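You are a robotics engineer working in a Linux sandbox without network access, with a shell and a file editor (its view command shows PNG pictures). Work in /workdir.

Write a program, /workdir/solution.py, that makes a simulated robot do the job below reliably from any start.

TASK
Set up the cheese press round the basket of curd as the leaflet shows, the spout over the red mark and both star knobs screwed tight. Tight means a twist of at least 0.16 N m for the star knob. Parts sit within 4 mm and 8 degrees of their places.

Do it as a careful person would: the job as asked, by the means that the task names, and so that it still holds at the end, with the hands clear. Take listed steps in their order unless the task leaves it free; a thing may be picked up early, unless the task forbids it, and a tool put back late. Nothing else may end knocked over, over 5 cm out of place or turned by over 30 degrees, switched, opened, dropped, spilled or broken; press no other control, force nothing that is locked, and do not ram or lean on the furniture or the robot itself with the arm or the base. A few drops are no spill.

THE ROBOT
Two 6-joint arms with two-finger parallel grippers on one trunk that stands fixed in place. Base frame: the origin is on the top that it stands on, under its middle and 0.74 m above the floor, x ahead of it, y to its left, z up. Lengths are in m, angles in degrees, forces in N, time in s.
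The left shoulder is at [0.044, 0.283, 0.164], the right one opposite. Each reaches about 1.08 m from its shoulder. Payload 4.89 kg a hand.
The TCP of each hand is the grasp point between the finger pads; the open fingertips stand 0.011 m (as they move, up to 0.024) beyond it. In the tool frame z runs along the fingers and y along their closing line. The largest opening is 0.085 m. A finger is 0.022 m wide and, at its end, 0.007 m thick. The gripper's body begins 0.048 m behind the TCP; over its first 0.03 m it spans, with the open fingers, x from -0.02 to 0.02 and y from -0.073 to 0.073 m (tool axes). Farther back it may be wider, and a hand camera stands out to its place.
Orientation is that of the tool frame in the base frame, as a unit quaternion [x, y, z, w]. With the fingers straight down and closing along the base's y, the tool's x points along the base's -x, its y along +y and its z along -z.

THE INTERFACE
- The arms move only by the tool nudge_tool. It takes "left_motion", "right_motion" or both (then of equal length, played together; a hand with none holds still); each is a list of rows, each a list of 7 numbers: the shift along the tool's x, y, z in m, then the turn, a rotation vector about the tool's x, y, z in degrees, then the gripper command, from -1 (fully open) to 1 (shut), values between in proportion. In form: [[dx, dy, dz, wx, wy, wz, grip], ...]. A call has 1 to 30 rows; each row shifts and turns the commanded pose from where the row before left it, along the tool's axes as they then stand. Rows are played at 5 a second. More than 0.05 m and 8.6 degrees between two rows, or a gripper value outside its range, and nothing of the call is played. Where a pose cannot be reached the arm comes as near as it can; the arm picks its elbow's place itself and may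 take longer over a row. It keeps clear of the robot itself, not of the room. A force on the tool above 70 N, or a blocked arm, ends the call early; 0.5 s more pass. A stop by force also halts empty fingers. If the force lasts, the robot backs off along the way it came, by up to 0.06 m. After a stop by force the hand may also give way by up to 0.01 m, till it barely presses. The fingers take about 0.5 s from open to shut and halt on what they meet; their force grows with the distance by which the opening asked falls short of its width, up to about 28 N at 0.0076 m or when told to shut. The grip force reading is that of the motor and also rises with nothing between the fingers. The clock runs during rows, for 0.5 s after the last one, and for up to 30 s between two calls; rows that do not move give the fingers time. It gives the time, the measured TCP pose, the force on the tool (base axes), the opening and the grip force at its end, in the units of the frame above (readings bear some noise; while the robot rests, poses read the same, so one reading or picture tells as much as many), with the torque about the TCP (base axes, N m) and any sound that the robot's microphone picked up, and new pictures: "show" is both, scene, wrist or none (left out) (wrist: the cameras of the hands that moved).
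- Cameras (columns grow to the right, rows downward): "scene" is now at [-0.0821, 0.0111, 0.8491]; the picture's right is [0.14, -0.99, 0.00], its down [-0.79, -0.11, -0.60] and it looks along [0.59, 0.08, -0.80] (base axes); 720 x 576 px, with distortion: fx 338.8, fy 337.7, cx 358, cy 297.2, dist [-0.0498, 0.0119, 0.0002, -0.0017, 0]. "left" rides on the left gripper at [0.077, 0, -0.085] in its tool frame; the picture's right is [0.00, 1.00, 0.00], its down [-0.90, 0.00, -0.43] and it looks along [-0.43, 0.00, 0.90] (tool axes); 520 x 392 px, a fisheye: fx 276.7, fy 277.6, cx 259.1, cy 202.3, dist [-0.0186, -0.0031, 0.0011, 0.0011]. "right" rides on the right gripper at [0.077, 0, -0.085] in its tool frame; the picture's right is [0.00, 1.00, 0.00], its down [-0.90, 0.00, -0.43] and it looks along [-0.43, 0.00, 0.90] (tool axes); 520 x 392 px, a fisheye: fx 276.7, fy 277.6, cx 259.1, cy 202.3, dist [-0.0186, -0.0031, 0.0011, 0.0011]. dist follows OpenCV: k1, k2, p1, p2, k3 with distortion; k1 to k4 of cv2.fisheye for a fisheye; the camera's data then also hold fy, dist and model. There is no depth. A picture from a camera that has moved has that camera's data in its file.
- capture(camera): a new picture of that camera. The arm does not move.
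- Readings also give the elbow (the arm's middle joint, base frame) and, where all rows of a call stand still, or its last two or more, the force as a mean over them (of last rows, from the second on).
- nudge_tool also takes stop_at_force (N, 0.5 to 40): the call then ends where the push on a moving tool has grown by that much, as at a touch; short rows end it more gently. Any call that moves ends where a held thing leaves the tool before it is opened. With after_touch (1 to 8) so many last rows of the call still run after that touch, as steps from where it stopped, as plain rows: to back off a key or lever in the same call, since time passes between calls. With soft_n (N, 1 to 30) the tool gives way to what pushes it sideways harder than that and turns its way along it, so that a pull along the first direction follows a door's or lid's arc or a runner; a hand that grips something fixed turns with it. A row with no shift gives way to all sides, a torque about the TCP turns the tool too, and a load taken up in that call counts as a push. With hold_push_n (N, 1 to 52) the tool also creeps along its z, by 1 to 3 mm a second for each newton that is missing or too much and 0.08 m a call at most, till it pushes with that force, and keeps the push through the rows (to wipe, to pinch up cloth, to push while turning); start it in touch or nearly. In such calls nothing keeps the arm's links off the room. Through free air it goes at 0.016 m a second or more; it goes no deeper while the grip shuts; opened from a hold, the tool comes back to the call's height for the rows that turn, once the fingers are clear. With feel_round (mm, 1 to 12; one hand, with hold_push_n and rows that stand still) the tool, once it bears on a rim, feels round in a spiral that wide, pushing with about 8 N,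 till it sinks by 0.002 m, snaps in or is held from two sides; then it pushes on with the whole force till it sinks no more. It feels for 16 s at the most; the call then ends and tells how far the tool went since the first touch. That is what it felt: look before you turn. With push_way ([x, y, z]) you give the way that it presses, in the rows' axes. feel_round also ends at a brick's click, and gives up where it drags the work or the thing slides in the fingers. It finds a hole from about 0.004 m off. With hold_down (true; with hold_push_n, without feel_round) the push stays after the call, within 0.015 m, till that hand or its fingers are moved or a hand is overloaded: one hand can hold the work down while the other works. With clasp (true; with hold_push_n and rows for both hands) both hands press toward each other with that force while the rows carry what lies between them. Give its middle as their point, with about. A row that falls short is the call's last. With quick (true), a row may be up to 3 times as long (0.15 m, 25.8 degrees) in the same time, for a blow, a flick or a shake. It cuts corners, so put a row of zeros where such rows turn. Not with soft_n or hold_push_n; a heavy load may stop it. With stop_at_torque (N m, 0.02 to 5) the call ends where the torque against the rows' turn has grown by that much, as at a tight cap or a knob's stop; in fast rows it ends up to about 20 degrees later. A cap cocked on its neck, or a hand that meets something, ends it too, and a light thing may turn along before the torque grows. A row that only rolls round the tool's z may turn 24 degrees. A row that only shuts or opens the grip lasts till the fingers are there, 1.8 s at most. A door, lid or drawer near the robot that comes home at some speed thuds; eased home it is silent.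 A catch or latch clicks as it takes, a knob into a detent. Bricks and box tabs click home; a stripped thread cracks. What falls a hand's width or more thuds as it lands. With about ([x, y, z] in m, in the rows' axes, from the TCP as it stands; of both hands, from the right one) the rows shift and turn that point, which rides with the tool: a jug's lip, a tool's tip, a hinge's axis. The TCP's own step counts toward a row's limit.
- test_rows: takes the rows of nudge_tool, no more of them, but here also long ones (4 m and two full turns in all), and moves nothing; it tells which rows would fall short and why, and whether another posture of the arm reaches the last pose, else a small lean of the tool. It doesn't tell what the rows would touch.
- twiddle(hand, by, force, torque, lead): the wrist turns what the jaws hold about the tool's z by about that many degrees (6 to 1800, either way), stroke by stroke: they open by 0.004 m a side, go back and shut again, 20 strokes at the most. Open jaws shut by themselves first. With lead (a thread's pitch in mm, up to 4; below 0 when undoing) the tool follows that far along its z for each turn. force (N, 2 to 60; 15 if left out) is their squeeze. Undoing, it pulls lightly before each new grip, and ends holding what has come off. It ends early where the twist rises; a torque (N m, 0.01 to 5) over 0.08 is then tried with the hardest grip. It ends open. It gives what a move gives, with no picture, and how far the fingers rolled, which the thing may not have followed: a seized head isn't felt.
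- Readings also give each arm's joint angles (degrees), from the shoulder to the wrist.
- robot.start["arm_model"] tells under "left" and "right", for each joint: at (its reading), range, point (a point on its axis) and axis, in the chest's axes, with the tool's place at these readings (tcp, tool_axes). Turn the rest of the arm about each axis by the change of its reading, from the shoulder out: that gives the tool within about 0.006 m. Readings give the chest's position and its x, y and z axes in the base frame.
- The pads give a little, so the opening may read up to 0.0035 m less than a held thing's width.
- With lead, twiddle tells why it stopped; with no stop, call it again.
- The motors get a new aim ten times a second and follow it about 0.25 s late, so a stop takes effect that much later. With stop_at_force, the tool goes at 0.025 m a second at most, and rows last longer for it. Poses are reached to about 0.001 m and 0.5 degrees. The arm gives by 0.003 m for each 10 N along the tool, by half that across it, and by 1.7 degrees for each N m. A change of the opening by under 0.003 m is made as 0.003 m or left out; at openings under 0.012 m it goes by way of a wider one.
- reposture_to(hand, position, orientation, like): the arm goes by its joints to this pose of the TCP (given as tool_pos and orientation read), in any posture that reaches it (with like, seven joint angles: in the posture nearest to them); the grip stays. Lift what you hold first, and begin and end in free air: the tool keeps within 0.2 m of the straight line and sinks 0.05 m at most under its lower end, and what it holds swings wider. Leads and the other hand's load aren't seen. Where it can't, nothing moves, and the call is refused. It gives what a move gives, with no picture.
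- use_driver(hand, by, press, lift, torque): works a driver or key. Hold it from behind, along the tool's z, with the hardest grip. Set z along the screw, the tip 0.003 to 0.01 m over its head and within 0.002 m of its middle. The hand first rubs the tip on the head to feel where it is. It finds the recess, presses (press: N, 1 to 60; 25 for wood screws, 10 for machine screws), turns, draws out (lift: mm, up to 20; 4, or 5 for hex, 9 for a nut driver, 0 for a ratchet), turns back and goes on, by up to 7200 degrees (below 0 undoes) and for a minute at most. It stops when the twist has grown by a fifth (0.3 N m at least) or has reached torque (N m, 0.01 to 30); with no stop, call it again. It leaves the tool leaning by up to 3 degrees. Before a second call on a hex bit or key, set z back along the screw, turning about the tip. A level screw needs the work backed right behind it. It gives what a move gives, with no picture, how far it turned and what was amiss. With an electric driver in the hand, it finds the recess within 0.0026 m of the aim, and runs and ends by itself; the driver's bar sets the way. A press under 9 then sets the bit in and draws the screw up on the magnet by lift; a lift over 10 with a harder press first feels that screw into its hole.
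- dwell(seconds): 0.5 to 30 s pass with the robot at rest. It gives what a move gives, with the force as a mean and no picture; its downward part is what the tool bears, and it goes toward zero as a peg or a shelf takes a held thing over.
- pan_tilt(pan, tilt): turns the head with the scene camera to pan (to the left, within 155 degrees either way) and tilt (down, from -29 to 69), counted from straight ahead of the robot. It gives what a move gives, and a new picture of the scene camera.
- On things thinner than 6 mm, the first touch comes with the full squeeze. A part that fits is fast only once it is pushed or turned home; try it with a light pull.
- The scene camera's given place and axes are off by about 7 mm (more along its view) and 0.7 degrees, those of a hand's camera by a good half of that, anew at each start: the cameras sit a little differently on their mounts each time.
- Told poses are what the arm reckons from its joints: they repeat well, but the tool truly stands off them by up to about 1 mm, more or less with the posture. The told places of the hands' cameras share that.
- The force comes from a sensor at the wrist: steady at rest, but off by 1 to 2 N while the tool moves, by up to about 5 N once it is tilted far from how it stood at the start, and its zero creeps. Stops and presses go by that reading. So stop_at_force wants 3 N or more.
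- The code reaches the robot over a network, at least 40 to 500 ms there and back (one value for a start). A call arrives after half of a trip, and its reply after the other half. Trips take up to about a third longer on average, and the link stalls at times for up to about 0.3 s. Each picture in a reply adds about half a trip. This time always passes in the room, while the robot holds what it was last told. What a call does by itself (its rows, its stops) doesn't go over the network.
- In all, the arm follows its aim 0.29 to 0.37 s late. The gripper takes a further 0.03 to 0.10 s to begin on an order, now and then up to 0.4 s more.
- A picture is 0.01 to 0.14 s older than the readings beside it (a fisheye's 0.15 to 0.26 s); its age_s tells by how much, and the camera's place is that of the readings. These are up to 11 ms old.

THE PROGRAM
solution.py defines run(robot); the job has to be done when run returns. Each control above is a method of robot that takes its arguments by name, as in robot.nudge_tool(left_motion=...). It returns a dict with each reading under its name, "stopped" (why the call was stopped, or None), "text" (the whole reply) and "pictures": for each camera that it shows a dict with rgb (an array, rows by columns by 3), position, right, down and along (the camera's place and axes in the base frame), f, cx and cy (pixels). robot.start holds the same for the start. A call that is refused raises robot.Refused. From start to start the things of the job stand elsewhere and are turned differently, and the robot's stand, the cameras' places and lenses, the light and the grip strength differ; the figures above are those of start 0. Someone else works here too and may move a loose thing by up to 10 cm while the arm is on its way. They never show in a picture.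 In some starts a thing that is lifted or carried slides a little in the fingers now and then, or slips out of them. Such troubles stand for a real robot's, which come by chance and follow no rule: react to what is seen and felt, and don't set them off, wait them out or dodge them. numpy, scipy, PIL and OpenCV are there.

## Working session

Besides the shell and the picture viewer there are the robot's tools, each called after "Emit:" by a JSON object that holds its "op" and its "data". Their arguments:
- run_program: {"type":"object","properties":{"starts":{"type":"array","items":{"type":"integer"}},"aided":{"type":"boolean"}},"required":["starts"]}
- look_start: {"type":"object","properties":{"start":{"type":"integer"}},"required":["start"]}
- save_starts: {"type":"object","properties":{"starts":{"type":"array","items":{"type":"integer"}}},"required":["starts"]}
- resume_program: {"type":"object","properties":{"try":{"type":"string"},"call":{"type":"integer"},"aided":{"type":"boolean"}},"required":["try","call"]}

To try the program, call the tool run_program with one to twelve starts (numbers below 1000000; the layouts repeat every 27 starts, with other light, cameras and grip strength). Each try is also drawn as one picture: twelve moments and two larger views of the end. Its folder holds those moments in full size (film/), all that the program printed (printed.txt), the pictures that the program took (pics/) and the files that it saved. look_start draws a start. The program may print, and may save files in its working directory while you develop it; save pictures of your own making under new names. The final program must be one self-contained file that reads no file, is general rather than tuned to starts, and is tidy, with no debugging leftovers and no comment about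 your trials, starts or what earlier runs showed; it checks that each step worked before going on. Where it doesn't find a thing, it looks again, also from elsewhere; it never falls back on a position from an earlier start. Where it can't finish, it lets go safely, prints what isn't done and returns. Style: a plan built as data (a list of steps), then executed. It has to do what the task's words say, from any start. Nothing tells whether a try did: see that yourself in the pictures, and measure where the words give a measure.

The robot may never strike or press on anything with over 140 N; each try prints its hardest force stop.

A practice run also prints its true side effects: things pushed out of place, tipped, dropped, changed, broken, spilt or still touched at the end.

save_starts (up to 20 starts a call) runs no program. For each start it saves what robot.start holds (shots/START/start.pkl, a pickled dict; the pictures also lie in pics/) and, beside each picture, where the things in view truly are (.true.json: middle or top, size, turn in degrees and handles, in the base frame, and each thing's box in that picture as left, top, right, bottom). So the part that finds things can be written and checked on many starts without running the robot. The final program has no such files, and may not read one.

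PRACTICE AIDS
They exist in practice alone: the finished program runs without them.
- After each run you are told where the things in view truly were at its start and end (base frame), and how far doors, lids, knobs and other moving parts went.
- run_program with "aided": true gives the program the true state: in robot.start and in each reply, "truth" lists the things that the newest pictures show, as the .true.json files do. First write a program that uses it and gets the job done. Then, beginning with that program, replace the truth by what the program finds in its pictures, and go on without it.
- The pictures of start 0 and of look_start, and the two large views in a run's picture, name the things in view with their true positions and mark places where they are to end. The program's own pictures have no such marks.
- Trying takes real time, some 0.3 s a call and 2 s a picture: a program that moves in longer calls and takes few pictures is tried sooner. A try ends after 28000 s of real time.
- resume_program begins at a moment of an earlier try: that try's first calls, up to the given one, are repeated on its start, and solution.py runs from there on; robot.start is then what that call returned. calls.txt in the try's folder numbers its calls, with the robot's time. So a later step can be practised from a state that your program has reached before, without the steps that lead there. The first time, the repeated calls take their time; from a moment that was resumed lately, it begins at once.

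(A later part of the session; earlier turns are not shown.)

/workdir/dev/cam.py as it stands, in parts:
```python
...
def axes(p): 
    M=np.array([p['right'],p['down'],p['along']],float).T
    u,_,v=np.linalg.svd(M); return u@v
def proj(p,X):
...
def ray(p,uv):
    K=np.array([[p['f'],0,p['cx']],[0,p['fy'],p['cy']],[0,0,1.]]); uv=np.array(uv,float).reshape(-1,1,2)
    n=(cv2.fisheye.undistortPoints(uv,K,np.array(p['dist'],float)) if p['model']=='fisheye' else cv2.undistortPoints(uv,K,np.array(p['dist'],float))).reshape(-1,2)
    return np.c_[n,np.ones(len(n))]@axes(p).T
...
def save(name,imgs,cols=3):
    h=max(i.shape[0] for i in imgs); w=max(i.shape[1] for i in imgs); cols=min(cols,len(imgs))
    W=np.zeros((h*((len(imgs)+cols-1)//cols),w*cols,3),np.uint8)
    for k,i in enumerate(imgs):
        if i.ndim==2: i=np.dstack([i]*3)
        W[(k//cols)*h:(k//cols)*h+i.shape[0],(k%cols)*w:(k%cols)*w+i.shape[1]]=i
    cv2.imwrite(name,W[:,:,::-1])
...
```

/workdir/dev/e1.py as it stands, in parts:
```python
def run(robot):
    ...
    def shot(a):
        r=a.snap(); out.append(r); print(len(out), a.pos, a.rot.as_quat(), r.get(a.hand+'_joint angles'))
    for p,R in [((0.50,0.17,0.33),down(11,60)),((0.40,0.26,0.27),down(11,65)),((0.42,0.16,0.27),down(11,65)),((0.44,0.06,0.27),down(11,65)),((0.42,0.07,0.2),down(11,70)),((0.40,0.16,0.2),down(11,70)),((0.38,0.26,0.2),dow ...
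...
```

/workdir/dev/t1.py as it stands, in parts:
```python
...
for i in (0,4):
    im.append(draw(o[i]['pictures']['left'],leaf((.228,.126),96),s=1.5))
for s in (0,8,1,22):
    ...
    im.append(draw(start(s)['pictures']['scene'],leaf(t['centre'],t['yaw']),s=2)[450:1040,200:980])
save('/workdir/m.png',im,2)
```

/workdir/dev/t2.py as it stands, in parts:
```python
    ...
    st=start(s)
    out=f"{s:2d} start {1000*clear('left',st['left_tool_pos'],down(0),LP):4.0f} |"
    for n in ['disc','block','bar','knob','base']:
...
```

```bash
cd /workdir/dev; cat > t3.py <<'EOF'
from cam import *
o=pickle.load(open('/workdir/runs/006_start19/out.pkl','rb'))
im=[]
for i,r in enumerate(o):
    a=r['pictures'][r['hand']]['rgb'].copy(); cv2.putText(a,str(i),(60,30),0,.8,(255,0,255),2); im.append(a)
    print(i,r['tag'],r['read'][r['hand']+'_tool_pos'],r['read'][r['hand']+'_joint angles'],[t['centre'] for t in r['truth'] if 'pan' in t['name']])
save('/workdir/m.png',im[:22:1][0:20],4); save('/workdir/m2.png',im[20:],4)
EOF
python3 t3.py
```

```text
0 base [0.482, 0.0917, 0.2695] [23.4, 4.5, 0.0, 96.7, 101.2, 90.1, 23.4] [[0.62, -0.242, 0.027]]
1 base [0.482, 0.0921, 0.2699] [23.3, 4.5, 0.0, 96.7, 101.1, 90.0, 103.4] [[0.62, -0.242, 0.027]]
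2 base [0.482, 0.0922, 0.2696] [23.3, 4.4, 0.0, 96.7, 101.2, 89.9, 173.1] [[0.62, -0.242, 0.027]]
3 base [0.4824, 0.0921, 0.2699] [23.4, 4.5, 0.0, 96.7, 101.2, 90.1, 23.3] [[0.62, -0.242, 0.027]]
4 base [0.4823, 0.0921, 0.2696] [23.3, 4.5, 0.0, 96.7, 101.2, 90.0, -56.7] [[0.62, -0.242, 0.027]]
5 base [0.4822, 0.0921, 0.2694] [23.3, 4.5, 0.0, 96.6, 101.1, 90.0, -126.6] [[0.62, -0.242, 0.027]]
6 base [0.4821, 0.0922, 0.27] [23.3, 4.4, 0.0, 96.8, 101.2, 89.9, -36.8] [[0.62, -0.242, 0.027]]
7 base [0.4822, 0.192, 0.2497] [9.8, 10.8, 0.0, 89.6, 75.6, 85.6, 8.9] [[0.62, -0.242, 0.027]]
8 base [0.4821, 0.0113, 0.2501] [26.3, 23.6, 0.0, 73.1, 73.9, 79.3, 24.2] [[0.62, -0.242, 0.027]]
9 base [0.5024, 0.0924, 0.2199] [18.8, 20.2, 0.0, 82.1, 78.5, 82.1, 17.2] [[0.62, -0.242, 0.027]]
10 pressing block [0.5291, 0.3455, 0.121] [-7.2, 4.6, 0.0, 120.3, 125.0, 90.3, -7.2] [[0.62, -0.242, 0.027]]
11 pressing block [0.5279, 0.345, 0.1212] [-7.4, 4.4, 0.0, 120.7, 125.3, 90.0, -77.7] [[0.62, -0.242, 0.027]]
12 pressing block [0.5275, 0.3448, 0.1215] [-6.7, 9.9, 0.0, 111.3, 109.2, 91.3, -6.1] [[0.62, -0.242, 0.027]]
13 pressing disc [0.6275, 0.3531, 0.1193] [-6.9, 16.9, 0.0, 105.5, 122.5, 89.9, -6.6] [[0.62, -0.242, 0.027]]
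14 pressing disc [0.6267, 0.3528, 0.1193] [-6.8, 16.8, 0.0, 105.5, 122.4, 90.1, -77.1] [[0.62, -0.242, 0.027]]
15 pressing disc [0.6272, 0.3532, 0.1195] [-6.3, 22.3, 0.0, 95.0, 105.3, 91.2, -6.3] [[0.62, -0.242, 0.027]]
16 star knob [0.4401, 0.3776, 0.0883] [-13.9, -4.9, 0.0, 135.8, 130.7, 90.4, -13.5] [[0.62, -0.242, 0.027]]
17 star knob [0.44, 0.3772, 0.0881] [-14.1, -5.1, 0.0, 136.2, 131.2, 90.0, -84.1] [[0.62, -0.242, 0.027]]
18 star knob [0.44, 0.3772, 0.0878] [-12.3, 0.9, 0.0, 127.6, 116.7, 92.6, -12.1] [[0.62, -0.242, 0.027]]
19 cross bar [0.5332, 0.4754, 0.1341] [-23.1, 3.6, 0.0, 119.2, 122.9, 89.8, -22.7] [[0.62, -0.242, 0.027]]
20 cross bar [0.5319, 0.4748, 0.1343] [-23.0, 3.5, 0.0, 119.2, 122.8, 90.0, -93.3] [[0.62, -0.242, 0.027]]
21 cross bar [0.5317, 0.4748, 0.1343] [-20.7, 9.3, 0.0, 110.2, 108.2, 94.3, -19.9] [[0.62, -0.242, 0.027]]
22 pan [0.6199, -0.2416, 0.1968] [4.5, 14.3, 0.0, 96.2, 110.4, 90.0, 4.5] [[0.62, -0.242, 0.027]]
23 pan [0.6199, -0.2416, 0.1968] [4.5, 14.3, 0.0, 96.1, 110.4, 90.0, -75.3] [[0.62, -0.242, 0.027]]
24 pan [0.6199, -0.2415, 0.1967] [4.4, 14.2, 0.0, 96.3, 110.6, 89.8, -146.0] [[0.62, -0.242, 0.027]]
25 pan [0.62, -0.2418, 0.1969] [4.6, 14.3, 0.0, 96.2, 110.6, 90.4, 4.9] [[0.62, -0.242, 0.027]]
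26 pan [0.6201, -0.2418, 0.197] [4.5, 14.2, 0.0, 96.3, 110.7, 90.0, 84.6] [[0.62, -0.242, 0.027]]
27 pan [0.6202, -0.2419, 0.1965] [4.5, 14.3, 0.0, 96.2, 110.5, 90.1, 154.1] [[0.62, -0.242, 0.027]]
28 pan [0.6201, -0.2411, 0.1968] [4.5, 14.4, 0.0, 96.0, 110.3, 89.9, 4.6] [[0.62, -0.242, 0.027]]
29 pan [0.6396, -0.2421, 0.0968] [3.6, 34.5, 0.0, 78.9, 88.6, 88.3, 3.3] [[0.613, -0.185, 0.027]]
30 pan [0.6199, -0.2227, 0.0977] [6.4, 21.1, 0.0, 103.3, 124.8, 90.0, 96.4] [[0.612, -0.179, 0.027]]
31 pan [0.62, -0.1812, 0.0863] [19.6, 30.1, 0.0, 92.3, 113.3, 113.6, 111.5] [[0.612, -0.179, 0.027]]
32 basket [0.4711, -0.2678, 0.1814] [2.3, -5.2, 0.0, 119.9, 114.6, 89.7, 2.6] [[0.612, -0.179, 0.027]]
33 basket [0.4716, -0.2678, 0.181] [2.5, -5.1, 0.0, 119.9, 114.7, 90.0, -157.5] [[0.612, -0.179, 0.027]]
34 basket [0.5418, -0.2675, 0.1809] [2.2, 4.4, 0.0, 110.4, 114.6, 90.0, -157.7] [[0.612, -0.179, 0.027]]
35 basket [0.472, -0.2689, 0.1812] [2.1, 8.6, 0.0, 102.5, 86.0, 89.5, 2.2] [[0.612, -0.179, 0.027]]
36 collar [0.4439, -0.149, 0.0848] [18.7, 7.6, 0.0, 123.7, 131.3, 90.1, 18.7] [[0.612, -0.179, 0.027]]
37 collar [0.4423, -0.1489, 0.0548] [18.8, 10.8, 0.0, 125.8, 136.6, 90.1, 18.8] [[0.612, -0.179, 0.027]]
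38 other [0.4709, -0.0204, 0.3205] [10.5, -3.0, 0.0, 113.2, 122.4, 40.6, -74.0] [[0.612, -0.179, 0.027]]
39 other [0.4708, -0.0204, 0.3204] [10.5, -3.0, 0.0, 113.2, 122.5, 40.6, -73.8] [[0.612, -0.179, 0.027]]
40 rods [0.4994, -0.121, 0.1995] [3.4, 1.2, 0.0, 118.5, 121.7, 55.2, -86.0] [[0.612, -0.179, 0.027]]
```

View /workdir/m.png

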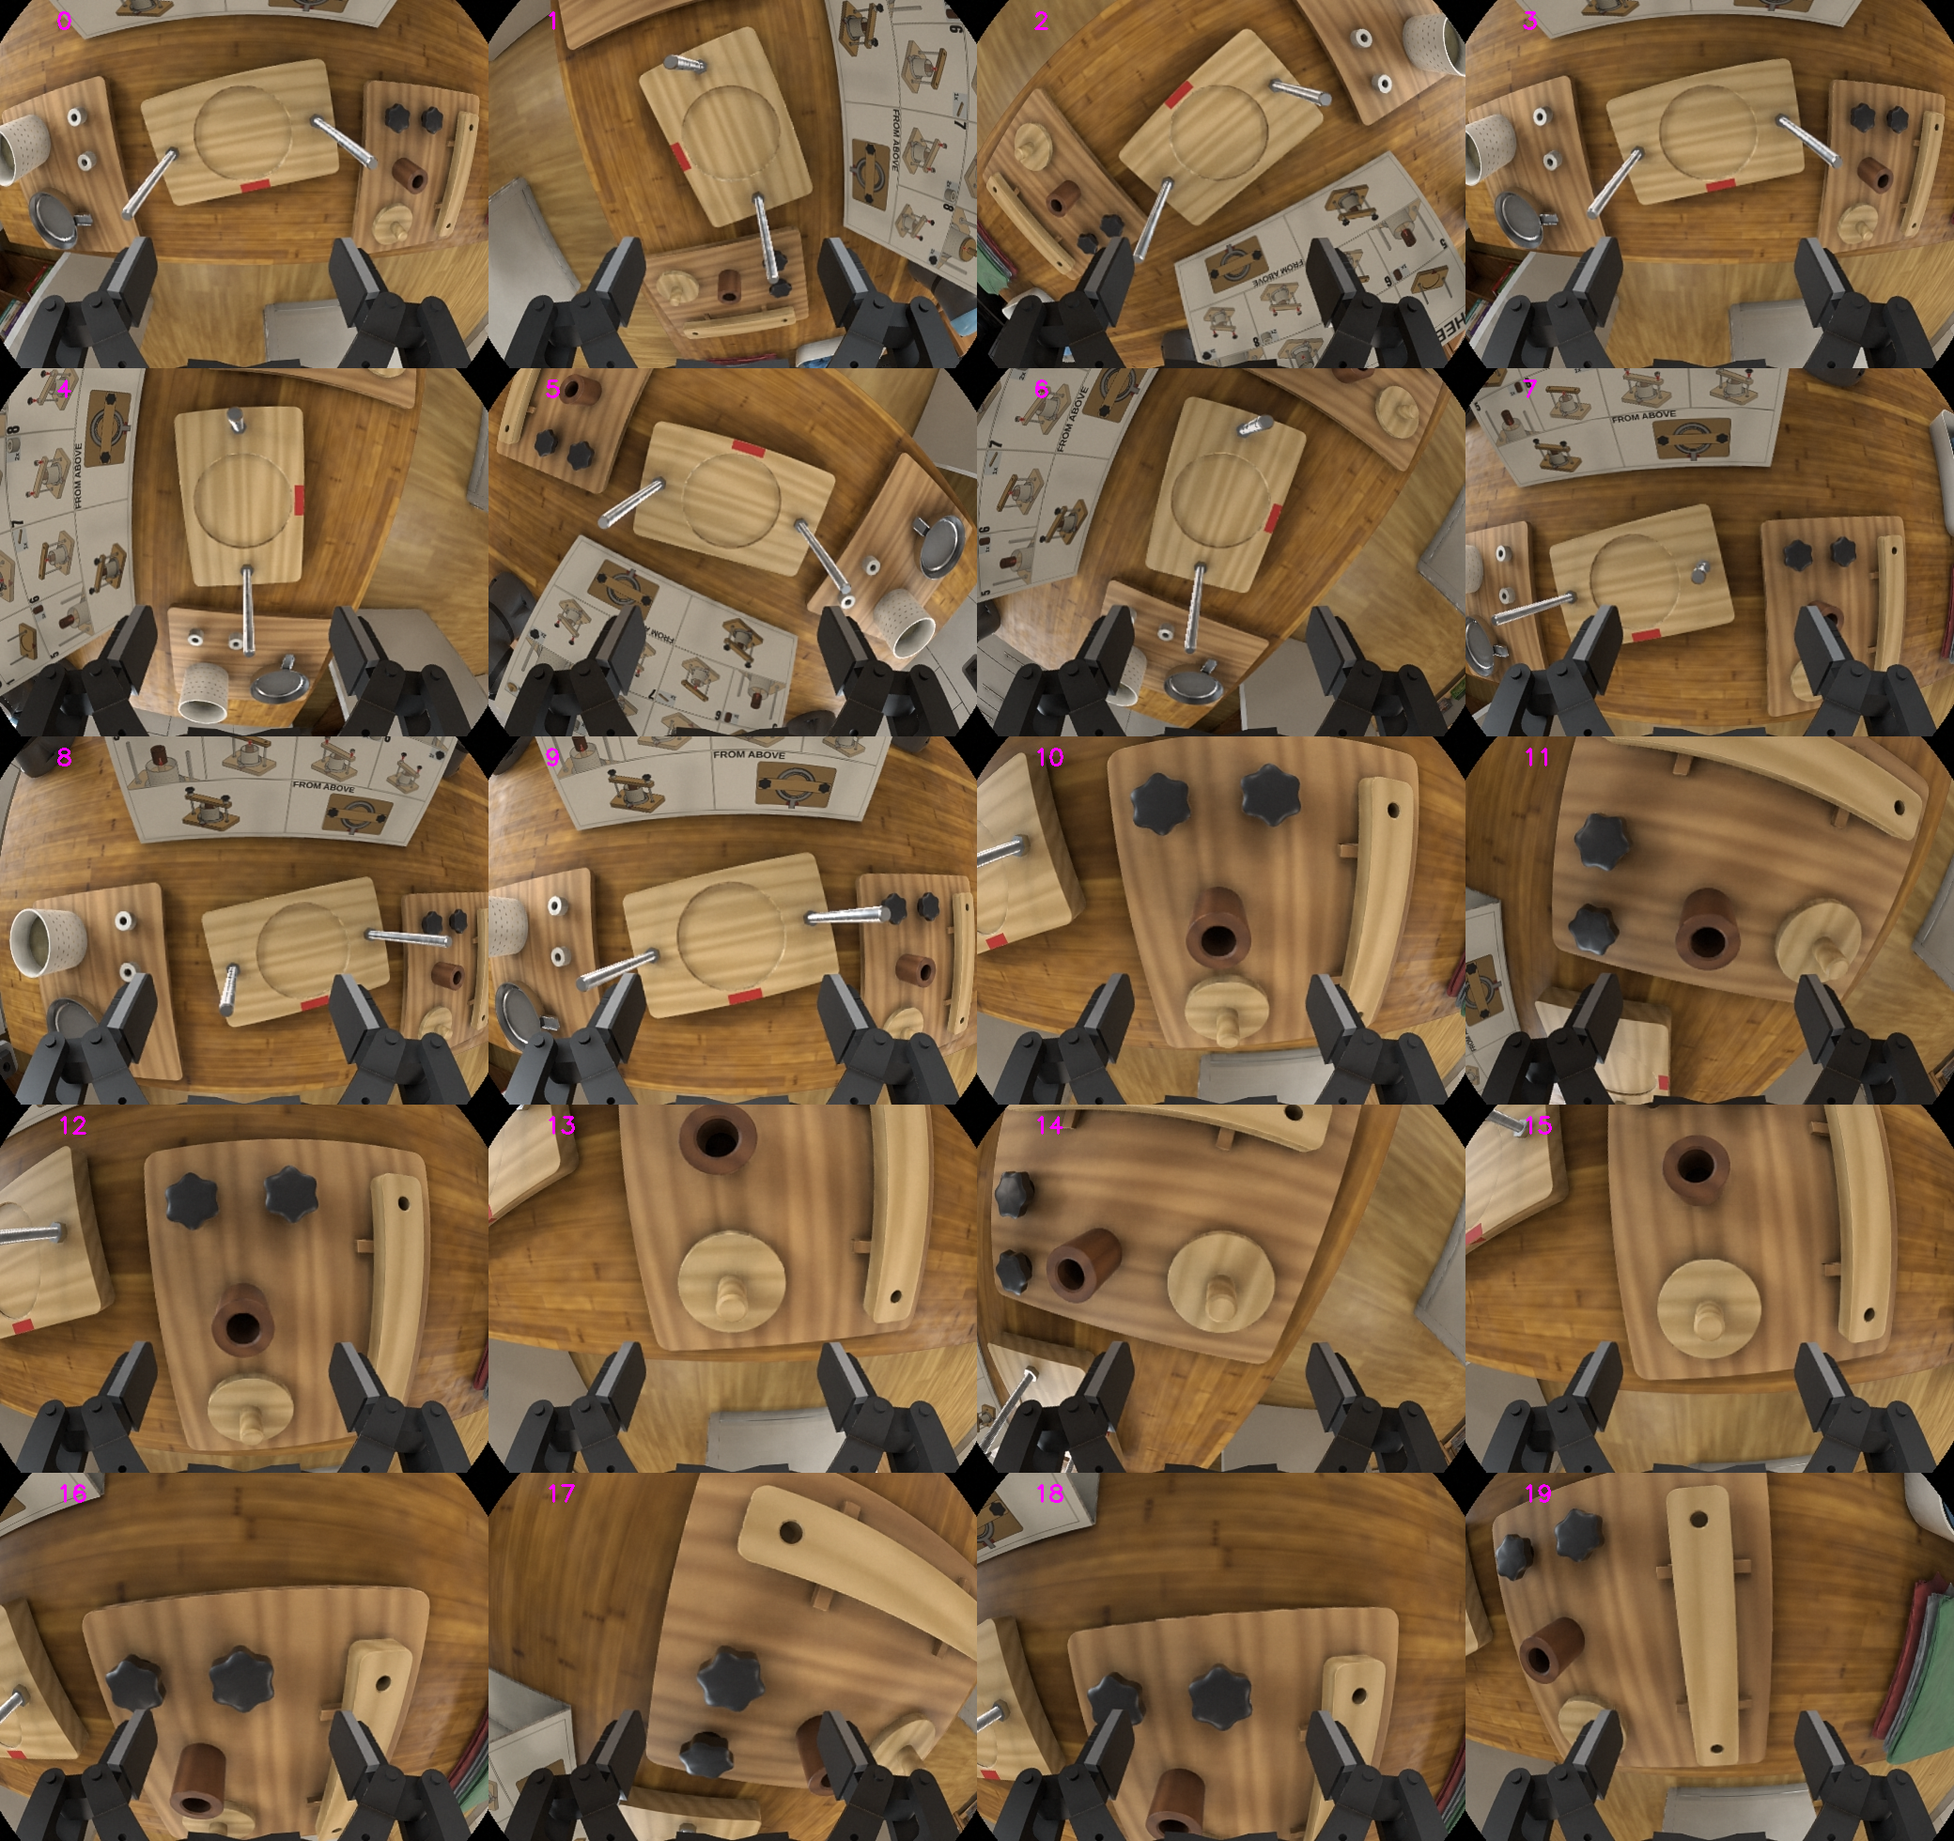

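View /workdir/m2.png

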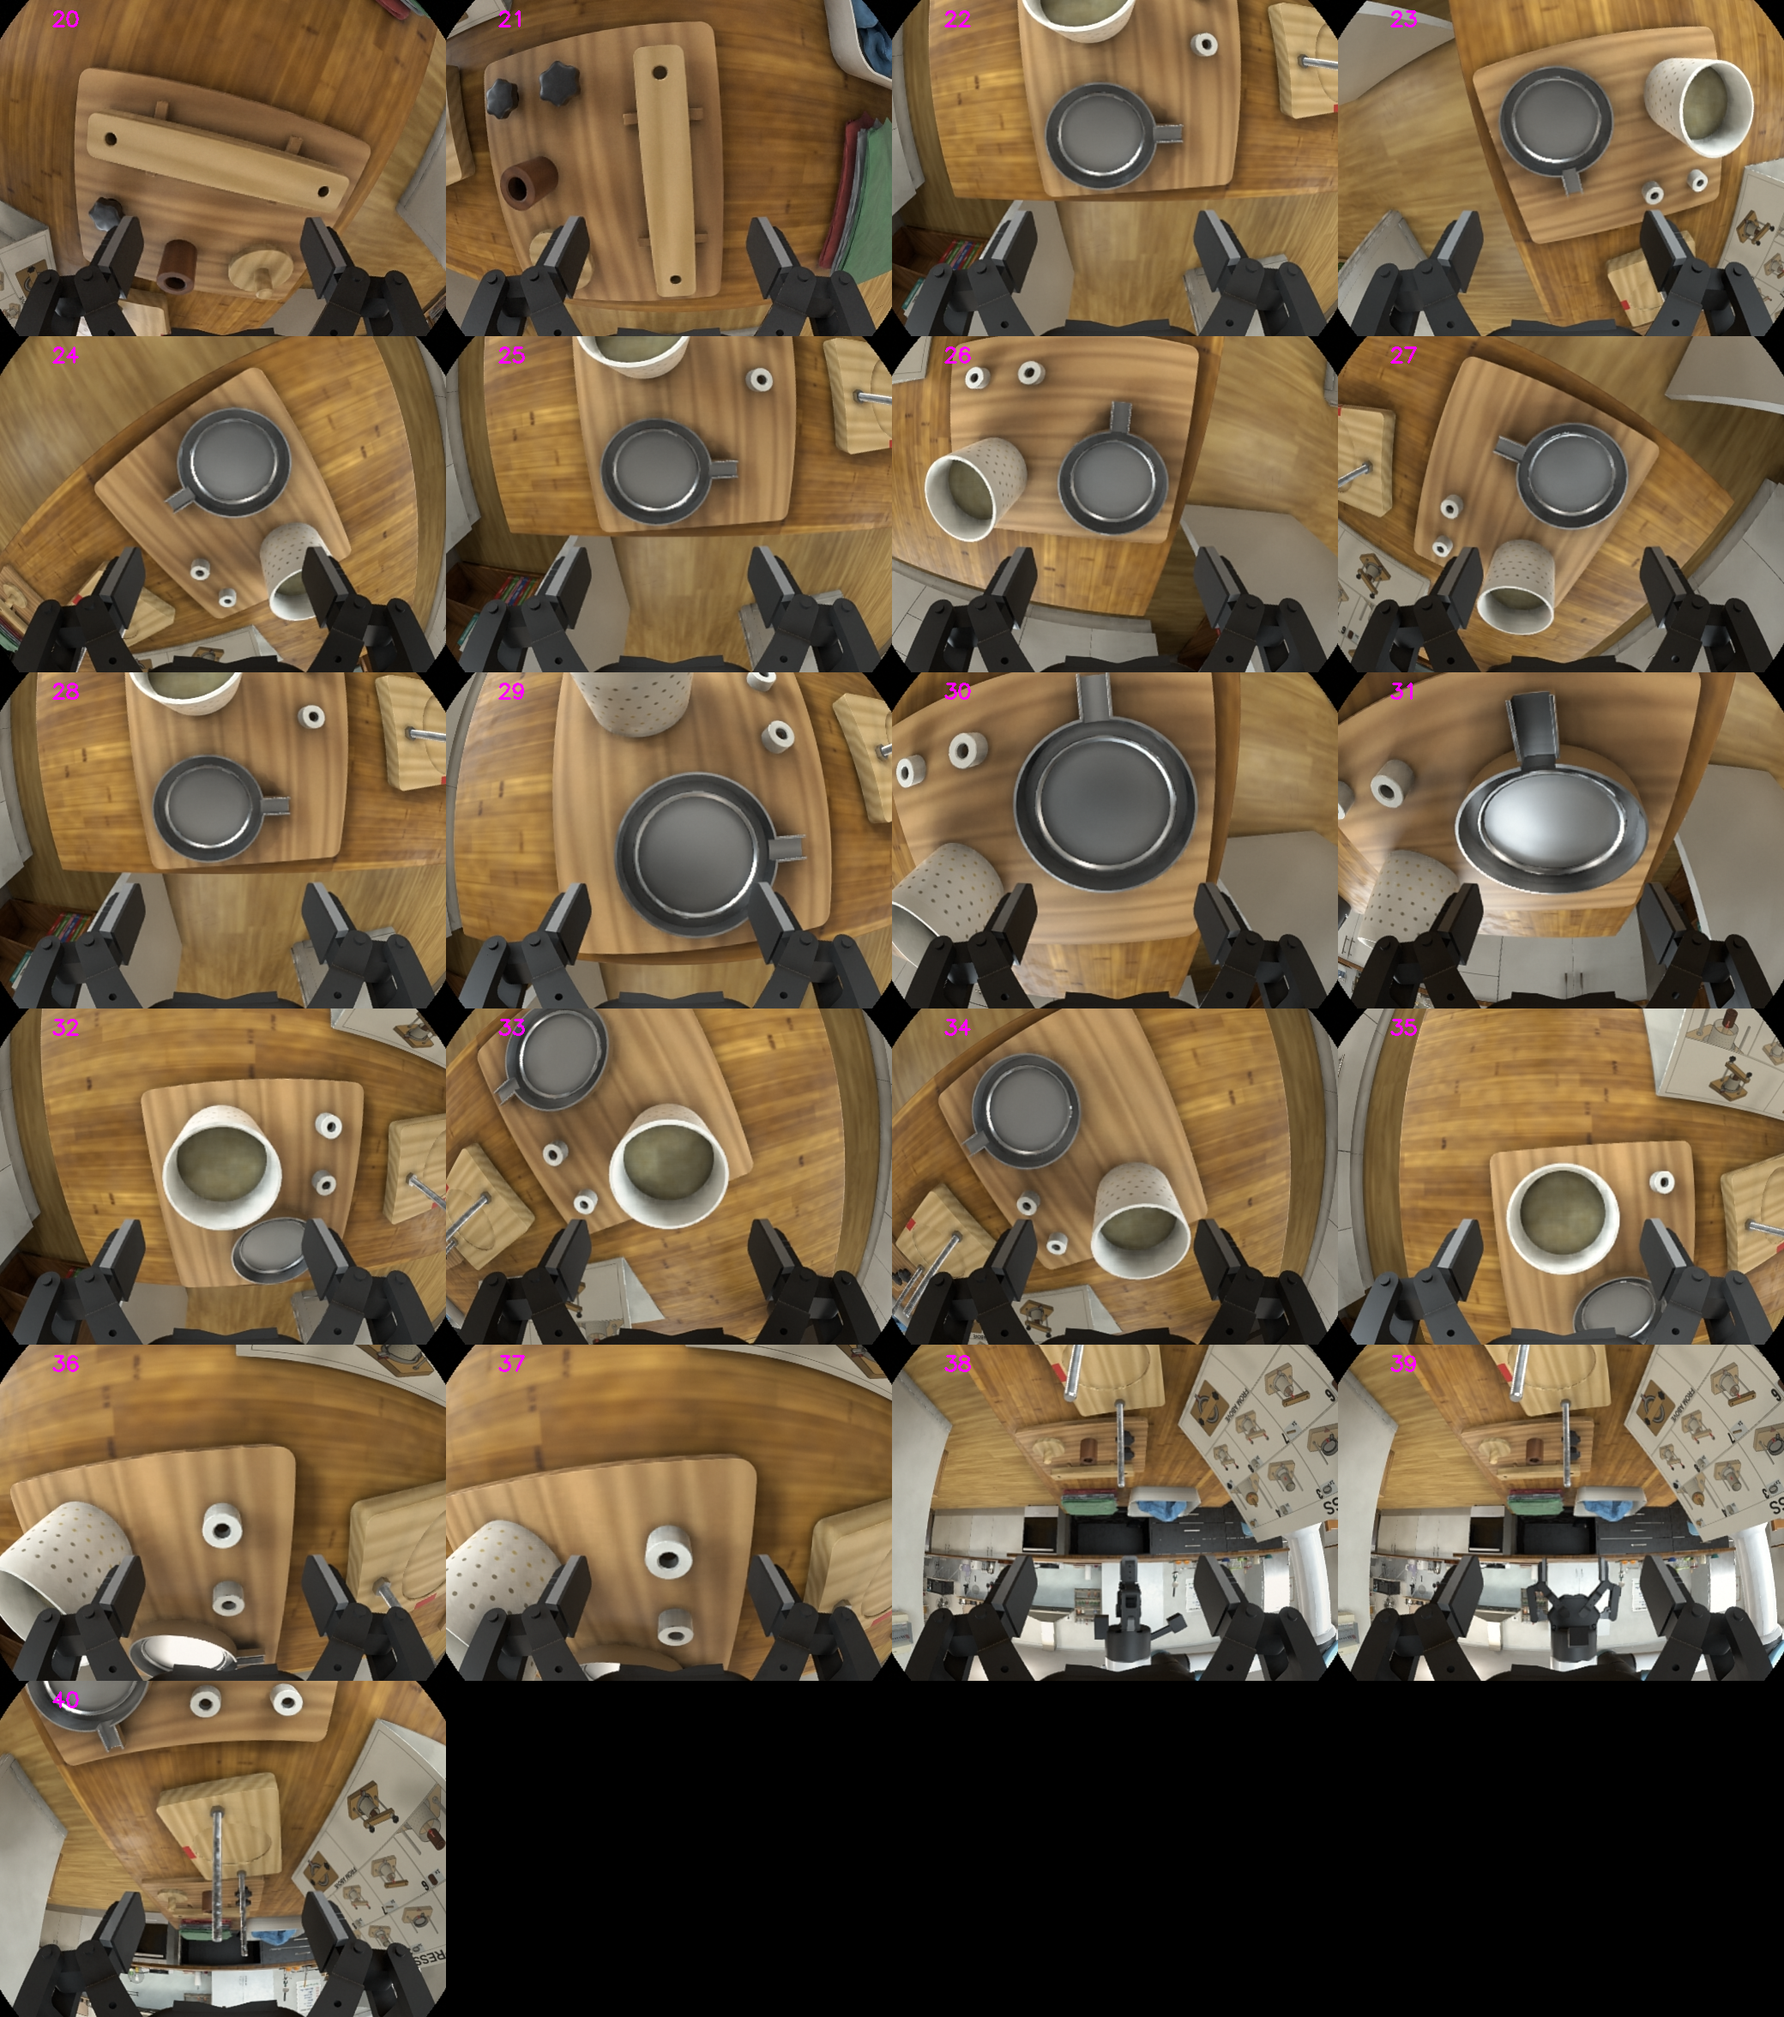

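```bash
cd /workdir/dev; cat > ba.py <<'EOF'
from cam import *
from scipy.optimize import least_squares
def corrected(p,d):
    q=dict(p); A=axes(p)
    q['position']=p['position']+A@d[:3]
    A=A@Rot.from_rotvec(d[3:]).as_matrix()
    q['right'],q['down'],q['along']=A.T
    return q
def matches(ps):
    sift=cv2.SIFT_create(contrastThreshold=0.01)
    F=[]
    for p in ps:
        g=cv2.cvtColor(p['rgb'],cv2.COLOR_RGB2GRAY); m=np.full(g.shape,255,np.uint8); m[235:]=0
        k,d=sift.detectAndCompute(g,m); F.append((np.array([x.pt for x in k])-0.25,d))
    M=[]
    for i in range(len(ps)):
        for j in range(i):
            mm=[a for a,b in cv2.BFMatcher().knnMatch(F[i][1],F[j][1],k=2) if a.distance<.75*b.distance]
            if len(mm)<8: continue
            a=F[i][0][[m.queryIdx for m in mm]]; b=F[j][0][[m.trainIdx for m in mm]]
            if np.linalg.norm(ps[i]['position']-ps[j]['position'])<.02: continue
            e,X=tri(ps[i],ps[j],a,b); k=(abs(e)<12)&(X[:,2]>-.02)&(X[:,2]<.3)
            if k.sum()>4: M.append((i,j,a[k],b[k]))
    return M
def tri(p,q,a,b):
    u=ray(p,a); v=ray(q,b); u/=np.linalg.norm(u,axis=1)[:,None]; v/=np.linalg.norm(v,axis=1)[:,None]
    w=q['position']-p['position']; n=np.cross(u,v); nn=(n*n).sum(1)
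    s=(np.cross(w,v)*n).sum(1)/nn; t=(np.cross(w,u)*n).sum(1)/nn
    return (n@w)/np.sqrt(nn)/np.hypot(s,t)*277,(p['position']+u*s[:,None]+q['position']+v*t[:,None])/2
def calib(ps):
    M=matches(ps)
    def res(d):
        c=[corrected(p,d) for p in ps]
        return np.concatenate([tri(c[i],c[j],a,b)[0] for i,j,a,b in M]+[d[:3]/.004*.3,d[3:]/.007*.3])
    r=least_squares(res,np.zeros(6),loss='cauchy',f_scale=.4,x_scale=1e-3)
    c=[corrected(p,r.x) for p in ps]
    X=np.vstack([tri(c[i],c[j],a,b)[1][abs(tri(c[i],c[j],a,b)[0])<.5] for i,j,a,b in M])
    print('n',len(r.fun),'med',np.median(abs(r.fun)),'d mm',(r.x[:3]*1000).round(2),'deg',np.degrees(r.x[3:]).round(3))
    h,e=np.histogram(X[:,2],np.arange(-.008,.04,.002)); print(dict(zip((e[:-1]*1000+1).round(),h)))
    return r.x
if __name__=='__main__':
    np.set_printoptions(legacy='1.25')
    o=pickle.load(open('/workdir/runs/006_start19/out.pkl','rb'))
    P=[r['pictures'][r['hand']] for r in o]
    calib(P[0:7]); calib(P[0:10]); dl=calib(P[0:22]); calib(P[22:29]); dr=calib(P[22:29]+P[32:38]+P[40:])
    pickle.dump([corrected(p,dl if i<22 else dr) for i,p in enumerate(P)],open('P19.pkl','wb'))
EOF
python3 ba.py
```

```text
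n 2908 med 0.2861019233114764 d mm [  0.73 -40.1   -0.56] deg [-0.263  0.121  0.034]
{-7.0: 2, -5.0: 4, -3.0: 2, -1.0: 1, 1.0: 0, 3.0: 7, 5.0: 3, 7.0: 2, 9.0: 1, 11.0: 2, 13.0: 4, 15.0: 2, 17.0: 0, 19.0: 2, 21.0: 1, 23.0: 4, 25.0: 0, 27.0: 1, 29.0: 0, 31.0: 3, 33.0: 4, 35.0: 1, 37.0: 0}
n 6745 med 0.278013621046275 d mm [-0.03 -1.94  1.9 ] deg [-0.286  0.265 -0.225]
{-7.0: 65, -5.0: 138, -3.0: 275, -1.0: 550, 1.0: 529, 3.0: 280, 5.0: 196, 7.0: 106, 9.0: 69, 11.0: 62, 13.0: 66, 15.0: 64, 17.0: 87, 19.0: 75, 21.0: 71, 23.0: 73, 25.0: 102, 27.0: 145, 29.0: 199, 31.0: 233, 33.0: 127, 35.0: 75, 37.0: 53}
n 9416 med 0.31344073128827254 d mm [-0.16 -1.72  1.76] deg [-0.265  0.284 -0.235]
{-7.0: 76, -5.0: 148, -3.0: 308, -1.0: 686, 1.0: 1034, 3.0: 474, 5.0: 273, 7.0: 146, 9.0: 92, 11.0: 79, 13.0: 74, 15.0: 104, 17.0: 150, 19.0: 122, 21.0: 74, 23.0: 98, 25.0: 114, 27.0: 177, 29.0: 216, 31.0: 264, 33.0: 178, 35.0: 95, 37.0: 66}
n 1333 med 0.3196834031847289 d mm [ -0.75 -14.87 -81.76] deg [-0.372  0.156 -0.021]
{-7.0: 0, -5.0: 1, -3.0: 0, -1.0: 0, 1.0: 0, 3.0: 0, 5.0: 0, 7.0: 1, 9.0: 0, 11.0: 0, 13.0: 0, 15.0: 0, 17.0: 0, 19.0: 0, 21.0: 0, 23.0: 0, 25.0: 0, 27.0: 0, 29.0: 0, 31.0: 0, 33.0: 0, 35.0: 1, 37.0: 0}
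n 3913 med 0.3338957375612483 d mm [-0.39  0.18  1.4 ] deg [-0.506  0.121  0.094]
{-7.0: 27, -5.0: 74, -3.0: 387, -1.0: 1009, 1.0: 354, 3.0: 98, 5.0: 39, 7.0: 33, 9.0: 14, 11.0: 34, 13.0: 56, 15.0: 58, 17.0: 31, 19.0: 28, 21.0: 20, 23.0: 13, 25.0: 22, 27.0: 20, 29.0: 33, 31.0: 67, 33.0: 11, 35.0: 4, 37.0: 4}
```

```bash
cd /workdir/dev; cat > t4.py <<'EOF'
from cam import *
P=pickle.load(open('P19.pkl','rb'))
def crop(i,X,w,s=400):
    u,v=proj(P[i],np.array(X))[0]; 
    M=np.array([[s/(2*w),0,s/2-u*s/(2*w)],[0,s/(2*w),s/2-v*s/(2*w)]])
    return cv2.warpAffine(P[i]['rgb'],M,(s,s),flags=cv2.INTER_CUBIC)
r1=(0.482-.1*np.sin(np.radians(13)),0.092+.1*np.cos(np.radians(13))); r2=(0.482+.1*np.sin(np.radians(13)),0.092-.1*np.cos(np.radians(13)))
im=[crop(0,(*r1,.16),30),crop(4,(*r2,.19),25),crop(7,(*r1,.19),25),crop(38,(*r2,.19),30),
    crop(40,(*r2,.19),30),crop(10,(*r1,.04),30),crop(31,(.612,-.179,.03),130),crop(37,(.612,-.179,.03),80),
    crop(17,(.446,.308,.03),40),crop(16,(.44,.377,.03),50),crop(37,(.443,-.149,.03),40),crop(11,(.627,.353,.04),60),
    crop(38,(.45,.25,.38),70),crop(39,(.45,.25,.38),70),crop(30,(.612,-.179,.03),130),crop(40,(.612,-.15,.03),70)]
save('/workdir/m.png',im,4)
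EOF
python3 t4.py
```

```text
(no output)
```

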